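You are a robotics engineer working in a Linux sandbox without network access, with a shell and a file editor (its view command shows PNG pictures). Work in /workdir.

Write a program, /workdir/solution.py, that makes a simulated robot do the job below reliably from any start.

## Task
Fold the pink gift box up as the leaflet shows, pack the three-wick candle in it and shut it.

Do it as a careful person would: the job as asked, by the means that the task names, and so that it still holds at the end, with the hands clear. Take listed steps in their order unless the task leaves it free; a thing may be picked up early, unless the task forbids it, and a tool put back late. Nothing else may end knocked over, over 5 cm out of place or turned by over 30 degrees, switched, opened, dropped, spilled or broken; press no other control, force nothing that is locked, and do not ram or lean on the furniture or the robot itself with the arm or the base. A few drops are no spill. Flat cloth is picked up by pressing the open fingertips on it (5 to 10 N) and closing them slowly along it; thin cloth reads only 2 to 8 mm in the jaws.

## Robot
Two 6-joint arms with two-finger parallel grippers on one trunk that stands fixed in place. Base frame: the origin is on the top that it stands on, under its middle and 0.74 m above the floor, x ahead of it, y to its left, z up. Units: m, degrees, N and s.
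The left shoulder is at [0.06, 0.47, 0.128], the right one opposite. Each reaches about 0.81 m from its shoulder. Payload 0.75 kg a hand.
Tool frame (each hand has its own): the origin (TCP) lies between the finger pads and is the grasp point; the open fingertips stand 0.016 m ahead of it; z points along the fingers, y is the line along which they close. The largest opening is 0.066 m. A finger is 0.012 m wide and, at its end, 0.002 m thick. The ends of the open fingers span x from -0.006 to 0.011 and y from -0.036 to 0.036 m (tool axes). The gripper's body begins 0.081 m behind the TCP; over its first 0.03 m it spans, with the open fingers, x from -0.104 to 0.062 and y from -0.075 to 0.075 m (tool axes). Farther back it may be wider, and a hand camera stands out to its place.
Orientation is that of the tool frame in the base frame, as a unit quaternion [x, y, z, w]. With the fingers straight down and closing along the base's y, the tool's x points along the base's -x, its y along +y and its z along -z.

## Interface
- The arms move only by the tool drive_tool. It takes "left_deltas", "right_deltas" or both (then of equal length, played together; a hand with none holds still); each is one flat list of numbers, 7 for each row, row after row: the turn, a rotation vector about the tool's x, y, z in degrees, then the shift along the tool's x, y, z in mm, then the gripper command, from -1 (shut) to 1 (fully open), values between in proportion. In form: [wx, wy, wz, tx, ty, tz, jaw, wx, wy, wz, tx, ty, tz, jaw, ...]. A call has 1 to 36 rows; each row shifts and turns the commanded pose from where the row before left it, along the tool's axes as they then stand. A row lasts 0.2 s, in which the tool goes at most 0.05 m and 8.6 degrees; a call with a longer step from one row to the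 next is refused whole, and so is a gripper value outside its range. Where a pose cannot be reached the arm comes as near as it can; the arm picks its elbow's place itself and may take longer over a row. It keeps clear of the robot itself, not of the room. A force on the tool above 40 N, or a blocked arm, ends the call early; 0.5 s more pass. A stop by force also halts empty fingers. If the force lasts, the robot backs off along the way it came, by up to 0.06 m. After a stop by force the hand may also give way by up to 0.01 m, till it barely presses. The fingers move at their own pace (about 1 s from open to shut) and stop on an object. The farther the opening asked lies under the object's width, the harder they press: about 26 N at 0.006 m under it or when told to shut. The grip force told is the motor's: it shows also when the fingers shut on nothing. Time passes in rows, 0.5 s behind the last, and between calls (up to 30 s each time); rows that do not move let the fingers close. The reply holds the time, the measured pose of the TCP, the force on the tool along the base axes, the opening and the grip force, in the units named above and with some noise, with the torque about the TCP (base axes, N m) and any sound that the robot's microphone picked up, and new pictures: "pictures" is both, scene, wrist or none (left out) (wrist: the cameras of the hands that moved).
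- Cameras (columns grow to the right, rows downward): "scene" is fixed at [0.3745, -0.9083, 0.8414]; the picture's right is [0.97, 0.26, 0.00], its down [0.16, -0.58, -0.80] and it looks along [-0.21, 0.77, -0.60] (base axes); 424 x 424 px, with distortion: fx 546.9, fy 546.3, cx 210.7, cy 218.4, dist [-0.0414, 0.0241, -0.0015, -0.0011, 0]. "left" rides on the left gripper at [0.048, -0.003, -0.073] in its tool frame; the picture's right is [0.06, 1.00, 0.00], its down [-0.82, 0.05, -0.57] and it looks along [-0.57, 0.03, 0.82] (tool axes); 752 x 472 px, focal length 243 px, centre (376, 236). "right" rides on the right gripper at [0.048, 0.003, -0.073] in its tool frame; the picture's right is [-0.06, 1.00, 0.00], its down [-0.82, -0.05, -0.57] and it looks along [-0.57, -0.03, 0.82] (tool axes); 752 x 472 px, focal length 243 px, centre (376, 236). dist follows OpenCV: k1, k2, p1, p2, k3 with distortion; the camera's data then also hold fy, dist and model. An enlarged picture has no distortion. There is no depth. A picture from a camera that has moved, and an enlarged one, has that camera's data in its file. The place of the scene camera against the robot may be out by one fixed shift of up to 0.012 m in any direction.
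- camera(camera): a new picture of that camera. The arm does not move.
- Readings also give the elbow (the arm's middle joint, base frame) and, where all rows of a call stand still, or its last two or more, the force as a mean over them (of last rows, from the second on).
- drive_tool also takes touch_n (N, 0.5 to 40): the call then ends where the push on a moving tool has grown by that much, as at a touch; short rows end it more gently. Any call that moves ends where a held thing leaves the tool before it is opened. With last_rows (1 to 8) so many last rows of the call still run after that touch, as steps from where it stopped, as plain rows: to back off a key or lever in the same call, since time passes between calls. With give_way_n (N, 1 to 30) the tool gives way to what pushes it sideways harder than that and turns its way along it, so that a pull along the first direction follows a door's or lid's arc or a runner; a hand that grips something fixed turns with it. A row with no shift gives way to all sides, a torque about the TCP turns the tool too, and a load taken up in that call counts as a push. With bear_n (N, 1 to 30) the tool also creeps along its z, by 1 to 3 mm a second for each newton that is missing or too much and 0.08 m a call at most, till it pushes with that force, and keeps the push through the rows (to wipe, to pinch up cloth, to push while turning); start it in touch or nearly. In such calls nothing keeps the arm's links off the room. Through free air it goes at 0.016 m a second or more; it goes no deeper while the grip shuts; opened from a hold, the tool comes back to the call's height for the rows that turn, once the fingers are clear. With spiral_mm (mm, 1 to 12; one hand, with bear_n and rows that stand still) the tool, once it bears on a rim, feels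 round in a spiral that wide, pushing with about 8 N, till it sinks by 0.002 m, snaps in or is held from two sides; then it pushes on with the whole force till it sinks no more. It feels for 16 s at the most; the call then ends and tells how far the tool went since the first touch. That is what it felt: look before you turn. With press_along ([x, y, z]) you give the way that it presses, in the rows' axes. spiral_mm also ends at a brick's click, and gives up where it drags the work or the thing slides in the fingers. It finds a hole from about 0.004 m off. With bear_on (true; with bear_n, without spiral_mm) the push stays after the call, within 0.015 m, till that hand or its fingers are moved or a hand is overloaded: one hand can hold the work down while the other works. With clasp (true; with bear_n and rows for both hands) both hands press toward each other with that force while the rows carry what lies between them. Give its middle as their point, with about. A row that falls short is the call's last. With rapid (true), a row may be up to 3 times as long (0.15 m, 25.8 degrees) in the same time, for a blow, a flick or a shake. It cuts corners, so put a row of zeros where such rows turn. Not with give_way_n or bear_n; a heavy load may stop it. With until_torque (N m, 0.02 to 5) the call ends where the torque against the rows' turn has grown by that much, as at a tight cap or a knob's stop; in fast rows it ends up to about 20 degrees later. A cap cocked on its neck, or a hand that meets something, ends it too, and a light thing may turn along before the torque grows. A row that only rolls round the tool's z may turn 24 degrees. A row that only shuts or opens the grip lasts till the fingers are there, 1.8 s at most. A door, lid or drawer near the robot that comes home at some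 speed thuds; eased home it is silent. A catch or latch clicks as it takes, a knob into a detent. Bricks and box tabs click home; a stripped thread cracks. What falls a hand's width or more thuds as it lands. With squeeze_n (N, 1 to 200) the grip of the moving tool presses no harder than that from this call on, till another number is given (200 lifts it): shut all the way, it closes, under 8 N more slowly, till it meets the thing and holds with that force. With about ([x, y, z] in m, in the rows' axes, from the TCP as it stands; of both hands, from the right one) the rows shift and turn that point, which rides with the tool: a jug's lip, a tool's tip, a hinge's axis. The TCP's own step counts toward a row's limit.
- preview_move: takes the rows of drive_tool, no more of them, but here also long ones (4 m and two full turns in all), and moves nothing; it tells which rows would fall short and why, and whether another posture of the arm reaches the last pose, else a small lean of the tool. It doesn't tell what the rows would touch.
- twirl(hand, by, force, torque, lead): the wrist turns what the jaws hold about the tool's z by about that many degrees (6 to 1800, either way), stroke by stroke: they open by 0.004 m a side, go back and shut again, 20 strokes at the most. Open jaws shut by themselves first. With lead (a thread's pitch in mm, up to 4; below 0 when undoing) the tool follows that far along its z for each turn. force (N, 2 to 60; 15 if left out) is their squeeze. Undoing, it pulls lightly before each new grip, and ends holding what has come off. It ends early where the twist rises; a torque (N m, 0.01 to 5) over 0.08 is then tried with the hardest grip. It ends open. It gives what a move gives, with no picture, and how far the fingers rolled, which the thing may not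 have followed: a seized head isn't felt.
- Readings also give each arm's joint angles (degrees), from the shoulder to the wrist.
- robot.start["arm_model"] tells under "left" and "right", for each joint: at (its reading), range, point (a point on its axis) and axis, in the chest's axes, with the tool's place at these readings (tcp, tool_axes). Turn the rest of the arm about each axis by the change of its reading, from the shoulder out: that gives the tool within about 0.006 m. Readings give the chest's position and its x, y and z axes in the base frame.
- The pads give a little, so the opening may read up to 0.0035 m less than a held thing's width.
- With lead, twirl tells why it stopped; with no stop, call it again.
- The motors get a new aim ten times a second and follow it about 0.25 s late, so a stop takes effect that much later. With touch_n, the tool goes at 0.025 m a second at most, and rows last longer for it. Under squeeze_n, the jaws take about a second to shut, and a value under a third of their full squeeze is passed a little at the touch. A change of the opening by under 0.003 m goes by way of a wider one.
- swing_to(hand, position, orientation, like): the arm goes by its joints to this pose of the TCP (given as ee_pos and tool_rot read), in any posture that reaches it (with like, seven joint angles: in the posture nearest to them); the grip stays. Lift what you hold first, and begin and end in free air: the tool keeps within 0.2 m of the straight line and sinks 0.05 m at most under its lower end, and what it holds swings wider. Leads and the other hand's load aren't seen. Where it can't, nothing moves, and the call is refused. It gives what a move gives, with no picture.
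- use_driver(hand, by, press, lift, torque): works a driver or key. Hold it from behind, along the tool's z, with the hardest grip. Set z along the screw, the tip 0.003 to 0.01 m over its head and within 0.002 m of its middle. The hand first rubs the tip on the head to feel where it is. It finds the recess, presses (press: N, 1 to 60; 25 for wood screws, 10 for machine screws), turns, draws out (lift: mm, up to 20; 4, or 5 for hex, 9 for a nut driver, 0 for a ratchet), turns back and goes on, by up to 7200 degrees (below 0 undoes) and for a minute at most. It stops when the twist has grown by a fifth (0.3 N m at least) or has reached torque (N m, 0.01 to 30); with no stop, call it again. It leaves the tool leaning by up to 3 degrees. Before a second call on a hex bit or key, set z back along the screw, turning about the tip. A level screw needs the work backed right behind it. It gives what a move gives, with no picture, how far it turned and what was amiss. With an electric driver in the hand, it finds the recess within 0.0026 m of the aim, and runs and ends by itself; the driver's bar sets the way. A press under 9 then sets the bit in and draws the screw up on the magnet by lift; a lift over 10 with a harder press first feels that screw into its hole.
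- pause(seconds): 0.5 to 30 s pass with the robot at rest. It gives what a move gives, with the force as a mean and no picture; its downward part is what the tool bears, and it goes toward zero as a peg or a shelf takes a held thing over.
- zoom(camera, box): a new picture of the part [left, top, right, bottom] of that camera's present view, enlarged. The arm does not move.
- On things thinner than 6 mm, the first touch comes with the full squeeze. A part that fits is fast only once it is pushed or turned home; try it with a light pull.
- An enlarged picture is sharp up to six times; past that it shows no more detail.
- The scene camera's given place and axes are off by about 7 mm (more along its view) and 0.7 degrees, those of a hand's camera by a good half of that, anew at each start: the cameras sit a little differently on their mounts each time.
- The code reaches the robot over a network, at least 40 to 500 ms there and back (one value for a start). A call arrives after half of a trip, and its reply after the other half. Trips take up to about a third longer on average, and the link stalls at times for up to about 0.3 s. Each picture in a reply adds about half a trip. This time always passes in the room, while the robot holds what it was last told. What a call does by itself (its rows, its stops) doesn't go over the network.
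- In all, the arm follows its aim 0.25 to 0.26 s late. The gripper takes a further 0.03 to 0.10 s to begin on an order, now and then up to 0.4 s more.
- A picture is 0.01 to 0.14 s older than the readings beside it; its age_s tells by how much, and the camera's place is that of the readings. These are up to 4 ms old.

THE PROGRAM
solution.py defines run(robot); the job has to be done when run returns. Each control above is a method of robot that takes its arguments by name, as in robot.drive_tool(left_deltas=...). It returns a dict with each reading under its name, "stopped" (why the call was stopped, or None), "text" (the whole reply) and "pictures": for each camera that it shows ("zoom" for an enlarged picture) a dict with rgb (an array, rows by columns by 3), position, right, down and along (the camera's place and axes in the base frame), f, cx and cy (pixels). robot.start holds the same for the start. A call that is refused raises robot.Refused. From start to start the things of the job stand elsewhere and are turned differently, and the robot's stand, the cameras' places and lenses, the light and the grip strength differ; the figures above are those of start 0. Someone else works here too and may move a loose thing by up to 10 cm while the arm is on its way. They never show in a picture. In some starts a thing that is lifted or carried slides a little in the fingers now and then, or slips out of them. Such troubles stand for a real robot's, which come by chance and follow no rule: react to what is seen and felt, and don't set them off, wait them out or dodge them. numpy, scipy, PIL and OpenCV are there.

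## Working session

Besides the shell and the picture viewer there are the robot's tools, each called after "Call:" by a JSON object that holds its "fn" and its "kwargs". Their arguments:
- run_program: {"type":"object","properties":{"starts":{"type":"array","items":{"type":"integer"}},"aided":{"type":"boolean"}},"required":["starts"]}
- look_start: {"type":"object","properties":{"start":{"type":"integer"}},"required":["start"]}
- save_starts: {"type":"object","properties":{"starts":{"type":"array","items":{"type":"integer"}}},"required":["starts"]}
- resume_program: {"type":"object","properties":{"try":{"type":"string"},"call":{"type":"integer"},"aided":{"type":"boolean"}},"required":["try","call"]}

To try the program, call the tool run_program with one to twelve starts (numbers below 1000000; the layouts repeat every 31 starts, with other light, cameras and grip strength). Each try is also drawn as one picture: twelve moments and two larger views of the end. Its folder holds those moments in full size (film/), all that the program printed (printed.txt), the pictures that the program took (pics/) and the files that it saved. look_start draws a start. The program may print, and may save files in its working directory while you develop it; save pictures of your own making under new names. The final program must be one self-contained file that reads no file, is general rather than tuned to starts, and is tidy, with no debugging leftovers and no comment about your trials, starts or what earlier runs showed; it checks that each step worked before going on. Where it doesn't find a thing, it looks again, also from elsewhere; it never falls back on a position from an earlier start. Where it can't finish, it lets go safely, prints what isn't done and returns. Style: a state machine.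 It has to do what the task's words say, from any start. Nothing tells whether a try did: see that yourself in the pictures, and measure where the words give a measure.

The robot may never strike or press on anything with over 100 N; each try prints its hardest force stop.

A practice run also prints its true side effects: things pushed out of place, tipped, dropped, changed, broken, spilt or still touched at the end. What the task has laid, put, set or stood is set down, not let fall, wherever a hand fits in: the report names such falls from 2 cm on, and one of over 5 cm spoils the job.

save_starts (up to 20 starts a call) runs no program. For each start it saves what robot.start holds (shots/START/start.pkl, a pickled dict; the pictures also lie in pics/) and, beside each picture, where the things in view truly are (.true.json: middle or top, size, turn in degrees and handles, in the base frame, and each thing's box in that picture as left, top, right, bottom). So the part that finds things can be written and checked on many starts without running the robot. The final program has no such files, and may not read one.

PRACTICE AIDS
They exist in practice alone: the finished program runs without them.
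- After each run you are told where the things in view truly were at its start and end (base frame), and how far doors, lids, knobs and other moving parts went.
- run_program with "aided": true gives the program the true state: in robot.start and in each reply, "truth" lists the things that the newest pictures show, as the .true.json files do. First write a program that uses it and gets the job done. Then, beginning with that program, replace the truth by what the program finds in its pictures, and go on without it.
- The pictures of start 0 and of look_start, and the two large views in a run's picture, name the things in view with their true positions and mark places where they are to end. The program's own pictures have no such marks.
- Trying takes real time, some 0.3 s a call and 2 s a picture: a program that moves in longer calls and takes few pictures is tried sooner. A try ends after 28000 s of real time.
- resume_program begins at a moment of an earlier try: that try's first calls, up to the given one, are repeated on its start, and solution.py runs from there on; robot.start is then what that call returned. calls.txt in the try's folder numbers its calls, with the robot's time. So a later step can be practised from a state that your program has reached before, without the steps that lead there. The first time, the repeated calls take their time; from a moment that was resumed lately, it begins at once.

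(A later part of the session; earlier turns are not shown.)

```bash
cd /workdir && cat src/a_base.py src/b_box.py src/c_track.py
```

```text
"""Folds the pink gift box, packs the three-wick candle in it and shuts it.

Lengths are in mm, angles in degrees (joint angles in radians), forces in N. The box frame has its origin under
the middle of the box's floor, u toward the front wall and v toward the left wall. Moves are written for the left
hand and mirrored for the right one.
"""
import re
from dataclasses import dataclass, replace

import cv2
import numpy as np
from scipy.optimize import least_squares
from scipy.spatial.transform import Rotation

LEFT, RIGHT = 'left', 'right'
HANDS = (LEFT, RIGHT)
SIDE = {LEFT: 1, RIGHT: -1}
OTHER = {LEFT: RIGHT, RIGHT: LEFT}
X, Y, Z = np.eye(3)
rad, deg, norm = np.radians, np.degrees, np.linalg.norm


class Trouble(Exception):
    """A step did not go as it should."""


# ---------------------------------------------------------------------------------------------------- geometry

def sin(angle):
    return np.sin(rad(angle))


def cos(angle):
    return np.cos(rad(angle))


def vec(*parts):
    return np.array(parts, float)


def unit(vectors):
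    return vectors / (norm(vectors, axis=-1, keepdims=True) + 1e-12)


def rot(vector):
    """The matrix of a rotation vector given in radians."""
    return cv2.Rodrigues(np.asarray(vector, float))[0]


def rotvec(matrix):
    return Rotation.from_matrix(matrix).as_rotvec()


def pose(axes=np.eye(3), origin=(0, 0, 0)):
    frame = np.eye(4)
    frame[:3, :3], frame[:3, 3] = axes, origin
    return frame


def place(x, y, turn):
    """A frame that lies on the table."""
    return pose(rot(Z * rad(turn)), (x, y, 0))


def heading(frame):
    return deg(np.arctan2(frame[1, 0], frame[0, 0]))


def inverse(frame):
    return pose(frame[:3, :3].T, -frame[:3, :3].T @ frame[:3, 3])


def carry(frame, points):
    return np.asarray(points, float) @ frame[:3, :3].T + frame[:3, 3]


def nudged(frame, step):
    """The frame shifted by step[:3] and turned about its own origin by step[3:] degrees."""
    return pose(rot(rad(step[3:])) @ frame[:3, :3], frame[:3, 3] + step[:3])


def offset(frame, start):
    """The step by which start is nudged into frame."""
    return np.r_[frame[:3, 3] - start[:3, 3], deg(rotvec(frame[:3, :3] @ start[:3, :3].T))]


# --------------------------------------------------------------------------------------------------- arm model

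SHOULDER = {hand: vec(60, 470 * SIDE[hand], 128) for hand in HANDS}
FLANGE = np.array([[0., 0, 1], [0, 1, 0], [-1, 0, 0]])
TIP = vec(4.5, 0, 16)
STIFFNESS = vec(43, 265, 227, 10.4, 37, 10.4)
FRICTION = rad([[-.2, -1.7, -.8, -.2, -.2, -.25], [.2, -.15, .3, .2, .3, .2]])


def forward(hand, q):
    upper = rot(Z * q[0]) @ rot(Y * q[1])
    fore = upper @ rot(Y * (q[2] - np.pi / 2))
    wrist = fore @ rot(X * q[3]) @ rot(Y * q[4]) @ rot(X * q[5])
    return pose(wrist @ FLANGE, SHOULDER[hand] + upper @ (60, 0, 300) + fore[:, 0] * 300 + wrist[:, 0] * 200)


def postures(hand, tool):
    """The joint angles that reach a pose of the tool: with the wrist bent down, and with it bent up."""
    wrist = tool[:3, 3] - 200 * tool[:3, 2] - SHOULDER[hand]
    upper, crook = np.hypot(60, 300), np.arctan2(60, 300)
    reach = min(norm(wrist), upper + 299.9)
    waist = np.arctan2(wrist[1], wrist[0])
    shoulder = (np.arctan2(norm(wrist[:2]), wrist[2]) - crook
                - np.arccos((upper ** 2 + reach ** 2 - 300 ** 2) / (2 * upper * reach)))
    elbow = np.pi + crook - np.arccos((upper ** 2 + 300 ** 2 - reach ** 2) / (2 * upper * 300))
    m = (rot(Z * waist) @ rot(Y * (shoulder + elbow - np.pi / 2))).T @ tool[:3, :3] @ FLANGE.T
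    return [vec(waist, shoulder, elbow, np.arctan2(s * m[1, 0], -s * m[2, 0]),
                s * np.arccos(np.clip(m[0, 0], -1, 1)), np.arctan2(s * m[0, 1], s * m[0, 2])) for s in (1, -1)]


def nearest_posture(hand, tool, near):
    return min(postures(hand, tool), key=lambda q: abs(q - near).sum())


def jacobian(hand, q):
    """Motion of the fingertips (m, radians) for a radian of each joint."""
    tool = forward(hand, q)
    columns = []
    for step in np.eye(6) * 1e-5:
        change = (forward(hand, q + step) - tool) * 1e5
        spin = change[:3, :3] @ tool[:3, :3].T
        columns.append([*carry(change, TIP) / 1000, spin[2, 1], spin[0, 2], spin[1, 0]])
    return np.array(columns).T


# --------------------------------------------------------------------------------------------------- box model

def box_panels():
    """For each panel: its parent, a point of its crease, the way it points from there and its outline, all flat."""
    def both_halves(half):
        return half + [(u, -v) for u, v in half[::-1]]

    panels = {
        'floor': (None, (0, 0), (1, 0), both_halves([(54, 88.3), (-54, 88.3)])),
        'front': ('floor', (54, 0), (1, 0), both_halves([(96, 2), (97.5, 6), (101, 9.5), (106, 11), (106, 85.3),
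                                                         (54, 85.3)])),
        'back': ('floor', (-54, 0), (-1, 0), both_halves([(-54, 85.3), (-107, 85.3)])),
        'lid': ('back', (-107, 0), (-1, 0), both_halves([(-107, 77), (-211.7, 77)])),
        'tuck': ('lid', (-211.7, 0), (-1, 0), both_halves([(-211.7, 73.3), (-236, 73.3), (-244, 71.5),
                                                           (-251.5, 66.5), (-256, 60), (-258, 52)]))}
    ear = [(56.5, 85), (103.8, 85), (102.3, 109), (88.3, 134), (60, 134), (56.5, 130.5)]
    wing = [(-109.5, 77), (-110.5, 85), (-114, 92), (-120, 99), (-128, 106), (-140, 114), (-153, 121.3),
            (-189, 121.3), (-204.5, 77)]
    inner = [(50.5, 148.1), (48, 198), (38, 198), (38, 201), (18, 201), (18, 198)]
    for side, sign in SIDE.items():
        for name, parent, crease, outline in (
                ('front ear', 'front', 85, ear),
                ('back ear', 'back', 85, [(-u, v) for u, v in ear[::-1]]),
                ('wing', 'lid', 77, wing),
                ('outer', 'floor', 88.3, [(55, 88.3), (55, 141.3), (-55, 141.3), (-55, 88.3)]),
                ('top', f'{side} outer', 141.3, [(50.5, 141.3), (50.5, 148.1), (-50.5, 148.1), (-50.5, 141.3)]),
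                ('inner', f'{side} top', 148.1, inner + [(-u, v) for u, v in inner[::-1]])):
            panels[f'{side} {name}'] = (parent, (0, crease * sign), (0, sign),
                                        [(u, v * sign) for u, v in outline[::sign]])
    return panels


PANELS = box_panels()
NAMES = list(PANELS)
CREASES = NAMES[1:]
FLAT = dict.fromkeys(CREASES, 0.)
CREASE_POINT = np.array([(*point, 1.5) for _, point, _, _ in PANELS.values()])
CREASE_AXIS = np.array([(way[1], -way[0], 0.) for _, _, way, _ in PANELS.values()])
PARENT = [NAMES.index(parent or 'floor') for parent, *_ in PANELS.values()]
CANDLE = vec(125, 52, 34)


def folded(angles):
    """For each panel, the frame that takes its flat outline to its place in the box frame."""
    frames = [np.eye(4)]
    for k, name in enumerate(CREASES, 1):
        turn = rot(CREASE_AXIS[k] * rad(angles[name]))
        frames.append(frames[PARENT[k]] @ pose(turn, CREASE_POINT[k] - turn @ CREASE_POINT[k]))
    return np.array(frames)


def panel_chart():
    """The number of the panel at each half millimetre of the flat blank; -1 beside it."""
    chart = np.full((1200, 1200), -1, 'i2')
    for k, (*_, outline) in enumerate(PANELS.values()):
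        cv2.fillPoly(chart, [np.round(np.array(outline)[:, ::-1] * 2 + 600).astype('i4')], k)
    return chart


CHART = panel_chart()


def panel_at(points):
    index = np.clip(np.round(points[..., :2] * 2 + 600), 0, 1199).astype(int)
    return CHART[index[..., 0], index[..., 1]]


def along_outline(outline, spacing):
    """Evenly spread points of a counter-clockwise outline, and the outward normal at each."""
    points, normals = [], []
    for start, end in zip(np.array(outline, float), np.roll(outline, -1, 0)):
        count = max(1, round(norm(end - start) / spacing))
        points += [(*start + (end - start) * (k + .5) / count, 0) for k in range(count)]
        normals += [np.cross((*unit(end - start), 0), Z)] * count
    return np.array(points), np.array(normals)


def rim_samples():
    """Points on all panels' rims: place, normal, panel, and the crease that they lie on (0 on a cut edge)."""
    samples = []
    for k, (*_, outline) in enumerate(PANELS.values()):
        points, normals = along_outline(outline, 4)
        beside = panel_at(points + .8 * normals)
        crease = [k if j == PARENT[k] else j if j > 0 and PARENT[j] == k else 0 for j in beside]
        samples.append((points, normals, np.full(len(points), k), crease))
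    return [np.concatenate(column) for column in zip(*samples)]


def turned_by():
    """Table of which crease (column) moves which panel (row)."""
    table = np.eye(len(NAMES))
    for k in range(1, len(NAMES)):
        table[k] += table[PARENT[k]]
    return table[:, 1:]


RIM, RIM_NORMAL, RIM_PANEL, RIM_CREASE = rim_samples()
TURNED_BY = turned_by()
FACE = np.array([(u, v, 1.5) for u in range(-250, 110, 14) for v in range(-196, 200, 14)])
FACE = FACE[panel_at(FACE) >= 0]


@dataclass
class Box:
    """Where the box is, and how far each crease is folded."""
    frame: np.ndarray
    angles: dict

    def bent(self, angles):
        return Box(self.frame, {**self.angles, **angles})

    def panels(self):
        return self.frame @ folded(self.angles)

    def face_points(self):
        return on_panels(self.panels()[panel_at(FACE)], FACE)


def on_panels(frames, points):
    return np.einsum('nij,nj->ni', frames[:, :3, :3], points) + frames[:, :3, 3]


def track(box, views, unsure):
    """The box as the views show it, from how it is expected to be; None if they do not bear that out."""
    slack = {name: 8 if name in unsure else 2 for name in CREASES}
    box, fitting, _ = align(box, views, (10, 10, .5, .3, .3, 4), slack, (14, 9, 6, 4, 3, 2))
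    return box if fitting > 40 else None
```

```bash
cd /workdir && cat src/c_vision.py src/e_look.py
```

```text
# ------------------------------------------------------------------------------------------------------ vision

def ramp(value, low, high):
    return np.clip((value - low) / (high - low), 0, 1)


def given_camera(picture):
    left, _, right = np.linalg.svd(np.column_stack([picture['right'], picture['down'], picture['along']]))
    return pose(left @ right, np.array(picture['position']) * 1000)


class View:
    """A picture, sorted by colour, with its camera's place and how far that may be off (mm, degrees)."""

    def __init__(self, picture, camera, slack):
        self.camera, self.slack = camera, np.repeat(slack, 3)
        self.focal, self.centre = picture['f'], vec(picture['cx'], picture['cy']) - .5
        self.rgb = cv2.GaussianBlur(picture['rgb'].astype('f4'), (0, 0), .6) + 4
        red, green, blue = np.log(self.rgb).transpose(2, 0, 1)
        magenta, lit = red + blue - 2 * green, ramp(self.rgb[..., 0], 45, 65)
        self.pink = ramp(magenta, .1, .22) * ramp(red - green, .08, .16) * ramp(blue - green, -.35, -.25) * lit
        self.wood = ramp(-magenta, .04, .12) * ramp(green - blue, .2, .3) * ramp(red - green, .03, .1) * lit
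        self.wax = (ramp(blue - green, -.33, -.25) * ramp(-magenta, -.14, -.08) * ramp(green - red, -.22, -.16)
                    * ramp(self.rgb[..., 1], 105, 135))

    def project(self, points):
        """Picture positions of points; far outside the picture for those behind the camera."""
        local = carry(inverse(self.camera), points)
        depth = local[..., 2:]
        return np.where(depth > 10, local[..., :2] / np.maximum(depth, 10) * self.focal + self.centre, -999)

    def shows(self, spots):
        return ((spots > 4) & (spots < np.array(self.pink.shape[::-1]) - 5)).all(-1)

    def read(self, layer, spots):
        """The layer's values at a table of picture positions."""
        return cv2.remap(layer, spots.astype('f4'), None, cv2.INTER_LINEAR)

    def across(self, points, along, outward):
        """For points on an edge: picture position, the edge's normal there, and pixels along it for a mm's shift."""
        spots = self.project(points)
        normal = unit(self.project(points + .1 * along) - spots) @ [[0, -1], [1, 0]]
        normal *= np.sign(((self.project(points + .1 * outward) - spots) * normal).sum(1))[:, None]
        local = carry(inverse(self.camera), points)
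        gain = np.c_[normal, -(normal * local[:, :2]).sum(1) / local[:, 2]] * self.focal / local[:, 2:]
        return spots, normal, gain @ self.camera[:3, :3].T

    def edges(self, inside, spots, normal, reach):
        """How far along each normal a patch of the layer inside ends in an edge, and how plain that edge is."""
        steps = np.arange(-reach - 3, reach + 3.1, .5)
        lines = spots[:, None] + normal[:, None] * steps[:, None]
        colour, patch = self.read(self.rgb, lines), self.read(inside, lines)
        slope = norm(colour[:, 7:-3] - colour[:, 3:-7], axis=2)
        before, here, after = slope[:, :-2], slope[:, 1:-1], slope[:, 2:]
        plain = (ramp(here / (norm(colour[:, 2:-10], axis=2) + 1), .03, .14) * patch[:, 2:-10]
                 * (.7 + .3 * ramp(patch[:, 2:-10] - patch[:, 9:-3], 0, .5))
                 * (here >= np.maximum(before, after)) * (colour[:, 12:, 0] > 3))
        best = np.arange(len(spots)), (plain * np.exp(-(steps[6:-6] / reach) ** 2 / 2)).argmax(1)
        shift = (after - before)[best] / (8 * here - 4 * before - 4 * after + 1e-3)[best]
        return steps[6:-6][best[1]] + np.clip(shift, -.25, .25), plain[best]


def seen_rims(box, view):
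    """The points of the box's rims that the view should show: place, panel, and what View.across tells of them."""
    frames = box.panels()
    eye = np.einsum('kji,kj->ki', frames[:, :3, :3], view.camera[:3, 3] - frames[:, :3, 3])
    fold = vec(180, *(box.angles[name] for name in CREASES))[RIM_CREASE]
    facing = unit(eye[RIM_PANEL] - RIM - 1.5 * Z)[:, 2]
    mitre = -np.sign(facing) * 1.5 * np.tan(rad(np.clip(fold, -100, 100)) / 2) * (RIM_CREASE > 0)
    flat = RIM + RIM_NORMAL * mitre[:, None] + np.outer(1.5 + 1.5 * np.sign(facing), Z)
    points = on_panels(frames[RIM_PANEL], flat)
    spots = view.project(points)
    index = np.flatnonzero((abs(fold) > 35) & (abs(facing) > .12) & view.shows(spots))
    local = (points[index] - frames[:, None, :3, 3]) @ frames[:, :3, :3]
    ray = eye[:, None] - local
    share = (1.5 - local[..., 2]) / np.where(ray[..., 2] == 0, 1e-9, ray[..., 2])
    hidden = (share > 0) & (share < 1) & (panel_at(local + ray * share[..., None]) == np.arange(len(NAMES))[:, None])
    index = index[~hidden.any(0)]
    axes = frames[RIM_PANEL[index], :3, :3]
    outward = np.einsum('nij,nj->ni', axes, RIM_NORMAL[index])
    return points[index], RIM_PANEL[index], *view.across(points[index], np.cross(axes[:, :, 2], outward), outward)


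def robust_step(rows, misses, weights, reach, total, slack):
    """The step that best makes up for the misses, outliers apart, with total + step held within slack of zero.

    Gives the step and the weight matrix of what the misses told about it.
    """
    step = np.zeros(len(slack))
    for width in (reach, reach / 2, reach / 3, reach / 4):
        weighed = rows.T * weights / (1 + ((misses - rows @ step) / max(width, .8)) ** 2)
        step = np.linalg.solve(weighed @ rows + np.diag(slack ** -2), weighed @ misses - total / slack ** 2)
    return step, weighed @ rows


def align(box, views, frame_slack, angle_slack, reaches):
    """Shifts the box, its creases and the cameras, each within its slack, until the rims lie on the edges seen.

    Gives the box, the number of rim points that fit, and the weight matrix of what the edges told.
    """
    slack = np.r_[frame_slack, [angle_slack.get(name, 1e-3) for name in CREASES], *(view.slack for view in views)]
    first = 6 + len(CREASES)
    total = np.zeros(len(slack))
    for reach in reaches:
        rows, misses, weights = [np.zeros((0, len(slack)))], [[]], [[]]
        frames = box.panels()[1:]
        axes, pivots = np.einsum('kij,kj->ki', frames[:, :3, :3], CREASE_AXIS[1:]), on_panels(frames, CREASE_POINT[1:])
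        for k, view in enumerate(views):
            points, panel, spots, normal, gain = seen_rims(box, view)
            if not len(points):
                continue
            miss, plain = view.edges(view.pink, spots, normal, reach)
            row = np.zeros((len(points), len(slack)))
            row[:, :6] = np.c_[gain, rad(np.cross(points - box.frame[:3, 3], gain))]
            row[:, 6:first] = rad((np.cross(points[:, None] - pivots, gain[:, None]) * axes).sum(2)) * TURNED_BY[panel]
            row[:, first + 6 * k:first + 6 * k + 6] = -np.c_[gain, rad(np.cross(points - view.camera[:3, 3], gain))]
            spread = np.hypot(.6, .5 * norm(gain, axis=1))
            rows.append(row / spread[:, None])
            misses.append(miss / spread)
            weights.append(plain ** 2 / 4)
        rows, misses, weights = np.vstack(rows), np.concatenate(misses), np.concatenate(weights)
        step, told = robust_step(rows, misses, weights, reach, total, slack)
        total += step
        fitting = int(((abs(misses - rows @ step) < 1.2) & (weights > .05)).sum())
        box = Box(nudged(box.frame, step[:6]), {name: box.angles[name] + step[6 + k] for k, name in enumerate(CREASES)})
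        for k, view in enumerate(views):
            view.camera = nudged(view.camera, step[first + 6 * k:first + 6 * k + 6])
    return box, fitting, told


def places_around(frame, reach, step, turn, turn_step):
    """A grid of frames on the table round the given one."""
    shifts = np.arange(-(reach // step), reach // step + 1) * step
    grid = np.stack(np.meshgrid(frame[0, 3] + shifts, frame[1, 3] + shifts), -1).reshape(-1, 2)
    turns = heading(frame) + np.arange(-(turn // turn_step), turn // turn_step + 1) * turn_step
    frames = np.repeat([place(0, 0, angle) for angle in turns], len(grid), 0)
    frames[:, :2, 3] = np.tile(grid, (len(turns), 1))
    return frames


def best_place(frames, points, weights, views, layers):
    """Of many frames, the one that puts the weighted points on the highest values of the views' layers."""
    scores = []
    for batch in np.array_split(frames, len(frames) // 500 + 1):
        spread = points @ batch[:, :3, :3].transpose(0, 2, 1) + batch[:, None, :3, 3]
        scores.append(sum(view.read(layer, view.project(spread)) @ weights for view, layer in zip(views, layers)))
    return frames[np.concatenate(scores).argmax()]


def search_box(box, views, reach, turn):
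    """Finds the box, with its creases as they are, within reach and turn of where it is taken to be."""
    points = Box(np.eye(4), box.angles).face_points()
    layers = [cv2.GaussianBlur(view.pink - view.wood, (0, 0), 2) for view in views]
    frame = box.frame
    for grid, some in (((reach, 16, turn, 8), points[::4]), ((16, 4, 8, 2), points[::2])):
        frame = best_place(places_around(frame, *grid), some, np.ones(len(some)), views, layers)
    return Box(frame, box.angles)


def oblong(length, width, spacing):
    """Points and normals round an oblong whose length lies along v."""
    return along_outline(vec((1, -1), (1, 1), (-1, 1), (-1, -1)) * (width / 2, length / 2), spacing)


WAX_RIM, WAX_NORMAL = oblong(CANDLE[0] - 8, CANDLE[1] - 8, 4)


def search_candle(near, views, reach):
    """The likeliest frame of the candle's top, which is a white oblong with a dark border, at the height of near."""
    inside, border = oblong(105, 30, 15)[0], oblong(128, 55, 15)[0]
    points = np.vstack([inside, border]) + Z * near[2, 3]
    weights = np.r_[np.full(len(inside), 1 / len(inside)), np.full(len(border), -1 / len(border))]
    layers = [cv2.GaussianBlur(view.wax, (0, 0), 1.5) for view in views]
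    frame = near
    for grid in ((reach, 8, 90, 10), (10, 2, 10, 2)):
        frame = best_place(places_around(frame, *grid), points, weights, views, layers)
    return nudged(frame, np.r_[Z * near[2, 3], 0, 0, 0])


def align_candle(top, views, slack):
    """Fits the frame of the candle's top to the edges seen; None if too little of it shows."""
    total, slack = np.zeros(6), vec(*slack)
    for reach in (22, 14, 9, 6, 4, 3, 2):
        points, outward = carry(top, WAX_RIM), WAX_NORMAL @ top[:3, :3].T
        rows, misses, weights, shown = [], [], [], []
        for view in views:
            spots, normal, gain = view.across(points, np.cross(top[:3, 2], outward), outward)
            miss, plain = view.edges(view.wax, spots, normal, reach)
            inside, outside = view.read(view.rgb[..., 2], spots + normal * (miss[:, None] + [[[-2]], [[1.5]]]))
            spread = np.hypot(.6, norm(gain, axis=1))
            rows.append(np.c_[gain, rad(np.cross(points - top[:3, 3], gain))] / spread[:, None])
            misses.append(miss / spread)
            weights.append(plain ** 2 * (outside < .8 * inside))
            shown.append(view.shows(spots))
        rows, misses, weights = np.vstack(rows), np.concatenate(misses), np.concatenate(weights)
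        step = robust_step(rows, misses, weights, reach, total, slack)[0]
        total += step
        top = nudged(top, step)
    fits = ((abs(misses - rows @ step) < 1.5) & (weights > .3)).reshape(len(views), -1).any(0)
    ends, sides = abs(WAX_NORMAL[:, 1]) > .5, [(WAX_NORMAL[:, 0] * sign > .5) & np.any(shown, 0) for sign in (1, -1)]
    return top if fits[ends].sum() > 6 and all(fits[side].sum() > max(6, .35 * side.sum()) for side in sides) else None


def finger_rims():
    """Points on the outline of the open fingers' ends as the hand's camera sees it, the way it runs, and outward."""
    upper, lower = vec(9.28, 33, 15.38), vec(-.17, 32.37, 13.82)
    samples = [[vector * (1, sign, 1) for vector in (start + way * t, way, outward)]
               for sign in (1, -1)
               for start, way, outward, ts in ((upper, vec(.208, .414, -1), X, np.linspace(3, 24, 12)),
                                               (upper, lower - upper, vec(0, -1, 0), np.linspace(.25, .75, 6)),
                                               (lower, vec(-.335, .085, -1), -Y, np.linspace(3, 45, 14)))
               for t in ts]
    return np.array(samples).transpose(1, 0, 2)


def true_mount(pictures, given):
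    """Where a hand's camera sits in the tool frame, from the open fingers in its pictures."""
    bright = np.quantile([picture['rgb'] for picture in pictures], .8, axis=0)
    view = View({**pictures[0], 'rgb': bright}, given, (0, 0))
    light = np.log(view.rgb.mean(2))
    dark = ramp(cv2.dilate(light, np.ones((13, 13))) - light, .15, .35)
    points, along, outward = finger_rims()
    normal = view.across(points, along, outward)[1]
    shifts = np.mgrid[-12:13, -12:13, -12:13].reshape(3, -1).T
    spots = view.project(points - shifts[:, None])
    contrast = view.read(light, spots + 2.5 * normal) - view.read(light, spots - 2.5 * normal)
    step = np.r_[shifts[np.clip(contrast, 0, .6).sum(1).argmax()], 0., 0, 0]

    def misses(step):
        view.camera = nudged(given, step)
        return np.r_[((view.project(points) - targets) * normal).sum(1) * plain * 2, step / (3, 3, 3, .3, .3, .3)]

    for reach in (6, 4, 3, 2):
        view.camera = nudged(given, step)
        spots, normal, _ = view.across(points, along, outward)
        miss, plain = view.edges(dark, spots, normal, reach)
        targets = spots + normal * miss[:, None]
        step = least_squares(misses, step, loss='soft_l1').x
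    if np.mean((abs(miss) < .7) & (plain > .5)) < .8:
        raise Trouble("the fingers are not plain in the hand's camera")
    return nudged(given, step)


# ----------------------------------------------------------------------------------------------------- looking

REST = Aim((250, 200, 150), lean(0, 30, 90), 66)
ARM_SLACK = np.r_[[3.] * 6, .6, .6, .6, .25, .25, .25, 1.5, 2, 2.5]
SCENE_SLACK = vec(15, 15, 15, .7, .7, .7)


@dataclass
class Sighting:
    """Where a camera stood, seen from the flat blank in one of its places, with the weights of that measurement."""
    camera: str
    joints: np.ndarray
    blank: int
    frame: np.ndarray
    weights: np.ndarray


def sight_blank(box, view, noise):
    """The frame and the weights of a sighting; None if the view shows too little of the blank."""
    box = search_box(box, [view], 48, 16)
    _, fitting, told = align(box, [view], [1e-3] * 6, {}, (20, 14, 10, 7, 5, 3, 2, 2))
    if fitting < 120:
        return None
    axes = np.kron(np.eye(2), box.frame[:3, :3])
    spread = np.linalg.inv(axes.T @ told[-6:, -6:] @ axes + 1e-4 * np.eye(6)) + np.diag(np.repeat(noise, 3) ** 2)
    return inverse(box.frame) @ view.camera, np.linalg.cholesky(np.linalg.inv(spread)).T


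class Rig(Mover):
    """The arms and the cameras, with what they last showed of the box and the candle."""

    def __init__(self, robot):
        super().__init__(robot)
        self.given_scene = given_camera(robot.start['pictures']['scene'])
        self.overview = View(robot.start['pictures']['scene'], self.given_scene, (0, 0))
        self.mounts, self.sightings, self.blanks = {}, [], []
        self.box = self.candle = self.holder = self.carrier = None
        self.pressed, self.seated = set(), set()
        self.table_level, self.packed, self.upset = 0, False, False

    def rest(self, *hands):
        frame, self.frame = self.frame, np.eye(4)
        try:
            for hand in hands:
                if self.now(hand).rows_to(REST.but(gap=self.now(hand).gap), 5, 2) > 1:
                    self.swing(hand, REST)
                self.arms[hand].aim = self.arms[hand].aim.but(gap=66)
        finally:
            self.frame = frame

    def hand_pictures(self, hands):
        return self.play({hand: [self.arms[hand].aim] for hand in hands}, pictures='wrist')['pictures']

    def hand_views(self, hands):
        pictures = self.hand_pictures(hands)
        return [View(pictures[hand], self.arms[hand].tool(self.arms[hand].q) @ self.arms[hand].mount, (.8, .15))
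                for hand in hands]

    def scene_view(self, points, margin, slack=(.3, .015)):
        """An enlarged picture of the scene camera that takes in the points, with a margin round them."""
        spots, size = self.overview.project(points), min(self.overview.pink.shape) - 1
        scale = self.overview.focal / norm(np.mean(points, 0) - self.overview.camera[:3, 3])
        half = np.clip(np.ptp(spots, axis=0).max() / 2 + margin * scale, 36, size / 2)
        middle = np.clip((spots.min(0) + spots.max(0)) / 2, half, size - half)
        picture = self.call('zoom', camera='scene', box=np.r_[middle - half, middle + half].astype(int).tolist())
        picture = picture['pictures']['zoom']
        return View(picture, self.overview.camera @ inverse(self.given_scene) @ given_camera(picture), slack)

    def survey(self, tour):
        """Pictures the flat blank from the poses of the tour, and learns from that how arms and cameras are off."""
        x, y = self.box.frame[:2, 3]
        self.frame = place(np.clip(x, 200, 240), np.clip(y, -60, 60), 0)
        shots = []
        for aim in tour:
            self.go_both({hand: aim for hand in HANDS}, step=35, free=True)
            pictures = self.hand_pictures(HANDS)
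            shots += [(hand, arm.q, pictures[hand]) for hand, arm in self.arms.items()]
        self.rest(*HANDS)
        for hand, arm in self.arms.items():
            if hand not in self.mounts:
                arm.mount = self.mounts[hand] = true_mount([shot[2] for shot in shots if shot[0] == hand], arm.mount)
        found = [(hand, q, sight_blank(self.box, View(picture, self.arms[hand].tool(q) @ self.arms[hand].mount, (25, 5)),
                                       (.5, .12))) for hand, q, picture in shots]
        found.append(('scene', None, sight_blank(self.box, self.scene_view(self.box.face_points(), 70, (15, 1)),
                                                 (.3, .005))))
        fresh = [Sighting(camera, q, len(self.blanks), *seen) for camera, q, seen in found if seen]
        blanks, agree = self.calibrate(self.sightings + fresh, self.blanks + [self.box.frame])
        fresh = [seen for seen, agrees in zip(fresh, agree[len(self.sightings):]) if agrees]
        if min(sum(seen.camera == hand for seen in fresh) for hand in HANDS) < .6 * len(tour):
            raise Trouble('the pictures of the blank do not agree')
        self.sightings, self.blanks = self.sightings + fresh, blanks
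        self.believe(Box(blanks[-1], self.box.angles))

    def calibrate(self, sightings, blanks):
        """Fits joint offsets, camera mounts and the blank's places; gives those, and which sightings agree."""
        slack = np.r_[ARM_SLACK, ARM_SLACK, SCENE_SLACK, np.tile((60, 60, 8), len(blanks))]

        def adopt(values):
            for arm, own in zip(self.arms.values(), values[:30].reshape(2, 15)):
                arm.bias, arm.shift = rad(own[:6]), own[12:] - 2 * Z
                arm.mount = nudged(self.mounts[arm.hand], own[6:12])
            self.overview.camera = nudged(self.given_scene, values[30:36])
            return [nudged(frame, (x, y, 0, 0, 0, turn)) for frame, (x, y, turn) in zip(blanks, values[36:].reshape(-1, 3))]

        def misses(values):
            frames, out = adopt(values), []
            for seen in sightings:
                arm = self.arms.get(seen.camera)
                camera = arm.tool(seen.joints) @ arm.mount if arm else self.overview.camera
                out += [*seen.weights @ offset(seen.frame, inverse(frames[seen.blank]) @ camera)]
            return np.array(out)

        total = np.zeros(len(slack))
        for width in (60, 20, 10, 10):
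            miss = misses(total)
            rows = np.array([(miss - misses(total + step)) * 1e3 for step in np.eye(len(slack)) * 1e-3]).T
            total += robust_step(rows, miss, np.ones(len(miss)), width, total, slack)[0]
        agree = norm(misses(total).reshape(-1, 6), axis=1) < 6
        for arm in self.arms.values():
            arm.aim = arm.aim_at(arm.goal, arm.aim.gap)
        return adopt(total), agree

    def believe(self, box):
        self.frame = place(*box.frame[:2, 3], heading(box.frame))
        self.box = Box(self.frame, box.angles)

    def look(self, expected=None):
        """Measures the box with all cameras, the free hands at rest; expected gives the creases that were worked on."""
        expected = expected or {}
        box = Box(self.frame, self.box.angles).bent(expected)
        self.rest(*(hand for hand in HANDS if hand != self.holder))
        views = self.hand_views(HANDS) + [self.scene_view(box.face_points(), 25)]
        found = track(box, views, expected)
        if not found:
            views = self.hand_views(HANDS) + [self.scene_view(box.face_points(), 130)]
            found = track(search_box(box, views, 128, 40), views, CREASES)
        if not found:
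            self.box = box
            raise Trouble('the box is not where it should be')
        self.believe(found)

    def confirm(self, hand):
        """Makes sure, with the camera of a hand that is about to touch the box, that the box is still in its place."""
        found = track(self.box, self.hand_views([hand]), ())
        if not found or norm(offset(found.frame, self.frame) * (1, 1, 0, 0, 0, 2)) > 10:
            raise Trouble('the box has moved')
```

```bash
cd /workdir && cat src/d_rig.py src/g_main.py
```

```text
# ------------------------------------------------------------------------------------------------------ motion

def tool_axes(along, toward):
    """Tool axes with z along the first vector and x as near as can be to the second."""
    z = unit(np.asarray(along, float))
    x = unit(toward - z * (z @ toward))
    return np.column_stack([x, np.cross(z, x), z])


def lean(frontward, outward, camera=180):
    """Fingers down, the wrist leaning to the front and outward, the hand's camera on the side of this azimuth."""
    return tool_axes((-np.tan(rad(frontward)), -np.tan(rad(outward)), -1), vec(cos(camera), sin(camera), 0))


def slant(azimuth, tilt, roll):
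    """Fingers down, the wrist leaning toward an azimuth, then rolled from where the camera is on that side."""
    return rot(Z * rad(azimuth)) @ rot(Y * rad(tilt)) @ np.diag([1., -1, -1]) @ rot(Z * rad(roll))


@dataclass
class Aim:
    """The place between the fingertips, the tool's axes, the opening, and the force and torque (N m) to exert."""
    point: np.ndarray
    axes: np.ndarray
    gap: float
    push: np.ndarray = (0, 0, 0)
    twist: np.ndarray = (0, 0, 0)

    def __post_init__(self):
        self.point, self.push, self.twist = vec(*self.point), vec(*self.push), vec(*self.twist)

    def tool(self):
        return pose(self.axes, self.point - self.axes @ TIP)

    def but(self, **changes):
        return replace(self, **changes)

    def by(self, *shift):
        return self.but(point=self.point + shift)

    def drawn_back(self, distance):
        return self.by(*-distance * self.axes[:, 2])

    def pressing(self, force):
        return self.but(push=-force * Z, twist=(0, 0, 0))

    def toward(self, other, share):
        point, gap, push, twist = (getattr(self, name) * (1 - share) + getattr(other, name) * share
                                   for name in ('point', 'gap', 'push', 'twist'))
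        return Aim(point, self.axes @ rot(rotvec(self.axes.T @ other.axes) * share), gap, push, twist)

    def of(self, hand):
        """The same aim for that hand: mirrored if it is the right one."""
        mirror = np.diag([1., SIDE[hand], 1])
        return Aim(mirror @ self.point, mirror @ self.axes @ mirror, self.gap, mirror @ self.push,
                   SIDE[hand] * mirror @ self.twist)

    def within(self, frame):
        axes = frame[:3, :3]
        return Aim(carry(frame, self.point), axes @ self.axes, self.gap, axes @ self.push, axes @ self.twist)

    def rows_to(self, other, step, turn):
        """How many rows the way to the other aim takes."""
        return int(np.ceil(max(1, norm(other.point - self.point) / step, norm(other.push - self.push) / 2,
                               abs(other.gap - self.gap) / max(step / 2, 5),
                               deg(norm(rotvec(self.axes.T @ other.axes))) / turn)))


class Arm:
    """One arm: its readings, how they are off, and what it was last told."""

    def __init__(self, hand, start):
        self.hand = hand
        self.bias, self.shift, self.friction = np.zeros(6), np.zeros(3), FRICTION.copy()
        self.take(start)
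        self.mount = inverse(self.reading) @ given_camera(start['pictures'][hand])
        self.settle(min(66, self.opening))

    def take(self, reply):
        hand, sign = self.hand, -SIDE[self.hand]
        self.reading = pose(Rotation.from_quat(reply[f'{hand}_tool_rot']).as_matrix(),
                            np.array(reply[f'{hand}_ee_pos']) * 1000)
        angles = rad(np.delete(reply[f'{hand}_joint angles'], 2)) * (sign, 1, 1, sign, 1, sign)
        self.q = nearest_posture(hand, self.reading, angles)
        self.opening = reply[f'{hand}_opening'] * 1000

    def tool(self, q):
        """The true pose of the tool at these joint readings."""
        return pose(origin=self.shift) @ forward(self.hand, q + self.bias)

    def settle(self, gap):
        """Takes the place where the arm stands for its aim, as the robot does after a stop."""
        self.command, self.goal, self.lead = self.reading, self.q, np.full(6, .5)
        self.aim = self.aim_at(self.q, gap)

    def aim_at(self, q, gap):
        tool = self.tool(q)
        return Aim(carry(tool, TIP), tool[:3, :3], gap)

    def joints_for(self, aim, near):
        return nearest_posture(self.hand, pose(origin=-self.shift) @ aim.tool(), near + self.bias) - self.bias

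    def step_to(self, aim):
        """The change of the commanded pose that brings the soft joints to the aim against friction and load."""
        q = self.joints_for(aim, self.goal)
        motion = jacobian(self.hand, q)
        self.lead = np.clip(self.lead + (q - self.goal) / rad(.12), 0, 1)
        if aim.push[2] < -4.5:
            self.lead[1:3] = motion[2, 1:3] < 0
        low, high = self.friction
        before = self.command
        self.goal, self.aim = q, aim
        self.command = forward(self.hand, q + low + (high - low) * self.lead
                               + motion.T @ np.r_[aim.push, aim.twist] / STIFFNESS)
        return inverse(before) @ self.command

    def learn_friction(self, goals):
        """After a free move through these goals, moves the friction's limits by what each joint fell short."""
        run = np.zeros(6)
        for change in np.diff(goals, axis=0):
            run = np.where(change * run < 0, 0, run) + change
        short = np.clip(self.goal - self.q, -rad(.6), rad(.6))
        for joint in np.flatnonzero(abs(run) > rad(1)):
            self.friction[int(run[joint] > 0), joint] += .4 * short[joint]


class Mover:
    """Moves the arms through aims that are given in a working frame, as for the left hand."""

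    def __init__(self, robot):
        self.robot = robot
        self.arms = {hand: Arm(hand, robot.start) for hand in HANDS}
        self.frame = np.eye(4)
        self.heard = ''
        self.stops = 0

    def call(self, control, **arguments):
        try:
            reply = getattr(self.robot, control)(**arguments)
        except self.robot.Refused as refusal:
            raise Trouble(f'{control} was refused: {refusal}')
        for hand, arm in self.arms.items():
            if f'{hand}_ee_pos' in reply:
                arm.take(reply)
            if reply['stopped']:
                arm.command = arm.reading
        self.heard += ''.join(line for line in reply['text'].split('\n') if 'heard' in line)
        return reply

    def after_stop(self, reason, gaps, free):
        """Takes up the work again after a stop of the hands with these openings; tells whether the stop was harmless."""
        for hand, gap in gaps.items():
            self.arms[hand].settle(gap)
        harmless = 'left the tool' in reason
        self.stops += .4 if harmless else 9 if free else 3
        if self.stops > 8:
            raise Trouble(reason)
        for hand, arm in self.arms.items():
            if arm.aim.push.any():
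                self.play({hand: [arm.aim]})
        return harmless

    def now(self, hand):
        return self.arms[hand].aim.within(inverse(self.frame)).of(hand)

    def reached(self, hand):
        """Where the hand truly is, as an aim."""
        arm = self.arms[hand]
        return arm.aim_at(arm.q, arm.opening).within(inverse(self.frame)).of(hand)

    def placed(self, hand, aim):
        return aim.of(hand).within(self.frame)

    def swing(self, hand, aim, wrist_up=False):
        """Goes to a pose in free air by the joints."""
        arm, aim, sign = self.arms[hand], self.placed(hand, aim), -SIDE[hand]
        options = postures(hand, aim.tool())
        q = arm.joints_for(aim, options[1] if wrist_up else min(options, key=lambda option: abs(option[3])))
        command = forward(hand, q)
        while reason := self.call('swing_to', hand=hand, position=(command[:3, 3] / 1000).tolist(),
                                  orientation=Rotation.from_matrix(command[:3, :3]).as_quat().tolist(),
                                  like=np.insert(deg(q) * (sign, 1, 1, sign, 1, sign), 2, 0).tolist())['stopped']:
            self.after_stop(reason, {hand: arm.aim.gap}, free=True)
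        arm.command, arm.goal, arm.lead, arm.aim = command, q, np.full(6, .5), aim.but(gap=arm.aim.gap)

    def path(self, hand, aims, step=25, turn=6):
        """One aim in the base frame for each row of the way through the aims."""
        way, start = [], self.arms[hand].aim
        for aim in aims:
            end = self.placed(hand, aim)
            count = start.rows_to(end, step, turn)
            way += [start.toward(end, (k + 1) / count) for k in range(count)]
            start = end
        return way

    def play(self, ways, free=False, **options):
        """Drives each hand along its way; after a stop, goes on from where the hands stand."""
        length = max(map(len, ways.values()))
        ways = {hand: way + way[-1:] * (length - len(way)) for hand, way in ways.items()}
        rows, origin = {hand: [] for hand in ways}, []
        goals = {hand: [self.arms[hand].goal] for hand in ways}
        for index in range(length):
            steps = {hand: self.arms[hand].step_to(way[index]) for hand, way in ways.items()}
            parts = 1 + int(max(max(norm(s[:3, 3]) / 48, deg(norm(rotvec(s[:3, :3]))) / 8.4) for s in steps.values()))
            origin += [index] * parts
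            for hand, step in steps.items():
                turn, jaw = rotvec(step[:3, :3]) / parts, np.clip(ways[hand][index].gap / 33 - 1, -1, 1)
                rows[hand] += [[*deg(turn), *rot(-turn * k) @ step[:3, 3] / parts, jaw] for k in range(parts)]
                goals[hand].append(self.arms[hand].goal)
        for first in range(0, len(origin), 36):
            reply = self.call('drive_tool', **options,
                              **{f'{hand}_deltas': np.ravel(rows[hand][first:first + 36]).tolist() for hand in ways})
            if reply['stopped']:
                row = re.search(r'row (\d+)', reply['stopped'])
                index = origin[min(first + int(row[1]) - 1, len(origin) - 1)] if row else length - 1
                harmless = self.after_stop(reply['stopped'], {hand: way[index].gap for hand, way in ways.items()}, free)
                if index + 1 == length and not harmless:
                    return reply
                return self.play({hand: way[index + 1:] or way[-1:] for hand, way in ways.items()}, **options)
        for hand in ways if free else ():
            self.arms[hand].learn_friction(goals[hand])
        return reply

    def go(self, hand, *aims, step=25, turn=6, **options):
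        return self.play({hand: self.path(hand, aims, step, turn)}, **options)

    def go_both(self, aims, step=25, free=False):
        self.play({hand: self.path(hand, [aim], step) for hand, aim in aims.items()}, free)

    def glide(self, hand, *aims):
        """Goes through free air, easing in at the end."""
        *way, end = self.path(hand, aims, 30, 7)
        last = way[-1] if way else self.arms[hand].aim
        self.play({hand: way + [last.toward(end, share) for share in (.6, .9, 1)]}, free=True)

    def work(self, hand, *aims, step=8, turn=4):
        """Moves one hand while the other, which holds the card, takes up its push."""
        way, holder = self.path(hand, aims, step, turn), self.arms[OTHER[hand]].aim
        counter = [-.8 * aim.push * (1, 1, 0) for aim in way]
        self.play({hand: way, OTHER[hand]: [
            holder.but(push=force + holder.push * Z, twist=np.cross(aim.point - holder.point, force) * Z / 1000)
            for aim, force in zip(way, counter)]})

    def ride(self, aims, goal):
        """Slides the box, which the hands hold at these aims, from the working frame to the goal."""
        start, step = self.frame, offset(goal, self.frame)
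        count = 1 + int(max(norm(step[:3]) / 14, abs(step[5]) / 4,
                            *(self.now(hand).rows_to(aim, 14, 4) for hand, aim in aims.items())))
        ways = {hand: [self.now(hand).toward(aim, share).of(hand).within(nudged(start, step * share))
                       for share in np.linspace(0, 1, count + 1)[1:]] for hand, aim in aims.items()}
        self.frame = goal
        self.play(ways)

    def touch(self, hand, aim):
        """Goes down from the aim until a fingertip stands."""
        depth = 0
        while depth > -7:
            self.go(hand, aim.by(0, 0, depth).pressing(5), step=4)
            before, depth = depth, self.reached(hand).point[2] - aim.point[2]
            if depth > before - 1.2:
                return
        raise Trouble('the fingertip found nothing to stand on')

    def lift_off(self, hand, rise, *then):
        """Takes the push off a fingertip where it has got to, lifts it, and goes on by these shifts."""
        aim = self.now(hand).pressing(0)
        aim = aim.but(point=(*self.reached(hand).point[:2], aim.point[2]))
        self.go(hand, aim, aim.by(0, 0, 12), step=12)
        self.go(hand, aim.by(0, 0, rise), *(aim.by(0, 0, rise).by(*shift) for shift in then))


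# ----------------------------------------------------------------------------------------------- state machine

def next_step(rig):
    """The first step, with its arguments, that the box and the candle as last seen still need; None when all is done."""
    if rig.upset:
        return recover,
    if not rig.blanks:
        return find_blank,
    angles = rig.box.angles
    if rig.candle is None:
        return find_candle,
    if not rig.packed and len(rig.seated) < 2 and candle_in_the_way(rig):
        return with_candle(rig, park_candle)
    if angles['front'] < 50:
        if not at_station(rig, 'front'):
            return drag_blank,
        if len(rig.blanks) < 2:
            return survey_again,
    elif angles['back'] < 50 and not at_station(rig, 'back'):
        return slide_to_back_station,
    for wall in WALLS:
        if angles[wall] < 50:
            return (raise_wall if angles[f'right {wall} ear'] > 12 else flip_ear), wall
    rolled = [hand for hand in HANDS if angles[f'{hand} outer'] > 80 and angles[f'{hand} top'] > 55]
    for hand in HANDS:
        for wall in WALLS:
            if hand not in rolled and angles[f'{hand} {wall} ear'] < 65:
                return fold_ear, hand, wall
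    for hand in (RIGHT, LEFT):
        if not rolled and angles['back'] < 84:
            return right_back_wall, hand
        if hand not in rolled:
            return (roll_side if angles[f'{hand} outer'] > 25 else raise_side), hand
        if hand not in rig.seated:
            return (squeeze_side if hand in rig.pressed else seat_side), hand
    if angles['lid'] > 85:
        return None
    if not rig.packed:
        return with_candle(rig, pack_candle)
    if angles['lid'] > 62:
        return press_lid, RIGHT
    for hand in HANDS:
        if angles[f'{hand} wing'] < 35:
            return bend_flap, hand, 'wing'
        if angles[f'{hand} wing'] < 78:
            return fold_wing, hand
    if angles['tuck'] < 35:
        return bend_flap, RIGHT, 'tuck'
    return shut_lid, RIGHT


def with_candle(rig, action):
    """That step, unless the candle must first be brought to where it can be gripped."""
    return action if spare_reach(candle_hand(rig), rig.candle) > 0 else draw_candle_out,


def back_away(rig):
    """Lets go, and takes both hands up and out to their places of rest."""
    rig.stops = 0
    set_candle_down(rig)
    rig.holder, rig.frame = None, np.eye(4)
    for hand in HANDS:
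        aim = rig.reached(hand)
        aim = aim.but(gap=min(66, aim.gap + 20))
        if aim.point[2] < 140 or aim.point[1] < 150:
            out = aim.drawn_back(40)
            out = out.but(point=(*out.point[:2], max(out.point[2], 110)))
            rig.go(hand, aim, step=20, squeeze_n=200)
            rig.go(hand, aim.drawn_back(40), out, out.by(20, max(0, 190 - out.point[1]), 30), step=14)
        rig.rest(hand)
    if rig.box:
        rig.frame = rig.box.frame


def recover(rig):
    back_away(rig)
    if rig.blanks:
        rig.look()
    rig.upset = False


def run(robot):
    rig, tries = Rig(robot), {}
    while step := next_step(rig):
        action, *arguments = step
        tries[step] = tries.get(step, 0) + 1
        if tries[step] > {flip_ear: 6, right_back_wall: 5, seat_side: 5, draw_candle_out: 5, park_candle: 6, pack_candle: 6, find_candle: 6, recover: 12}.get(action, 3):
            print('Not done:', action.__name__, *arguments)
            return back_away(rig)
        try:
            rig.stops = 0
            action(rig, *arguments)
        except Trouble as trouble:
            print(action.__name__, *arguments, '-', trouble)
            rig.upset = True
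    print('The candle is packed and the box is shut.')
```

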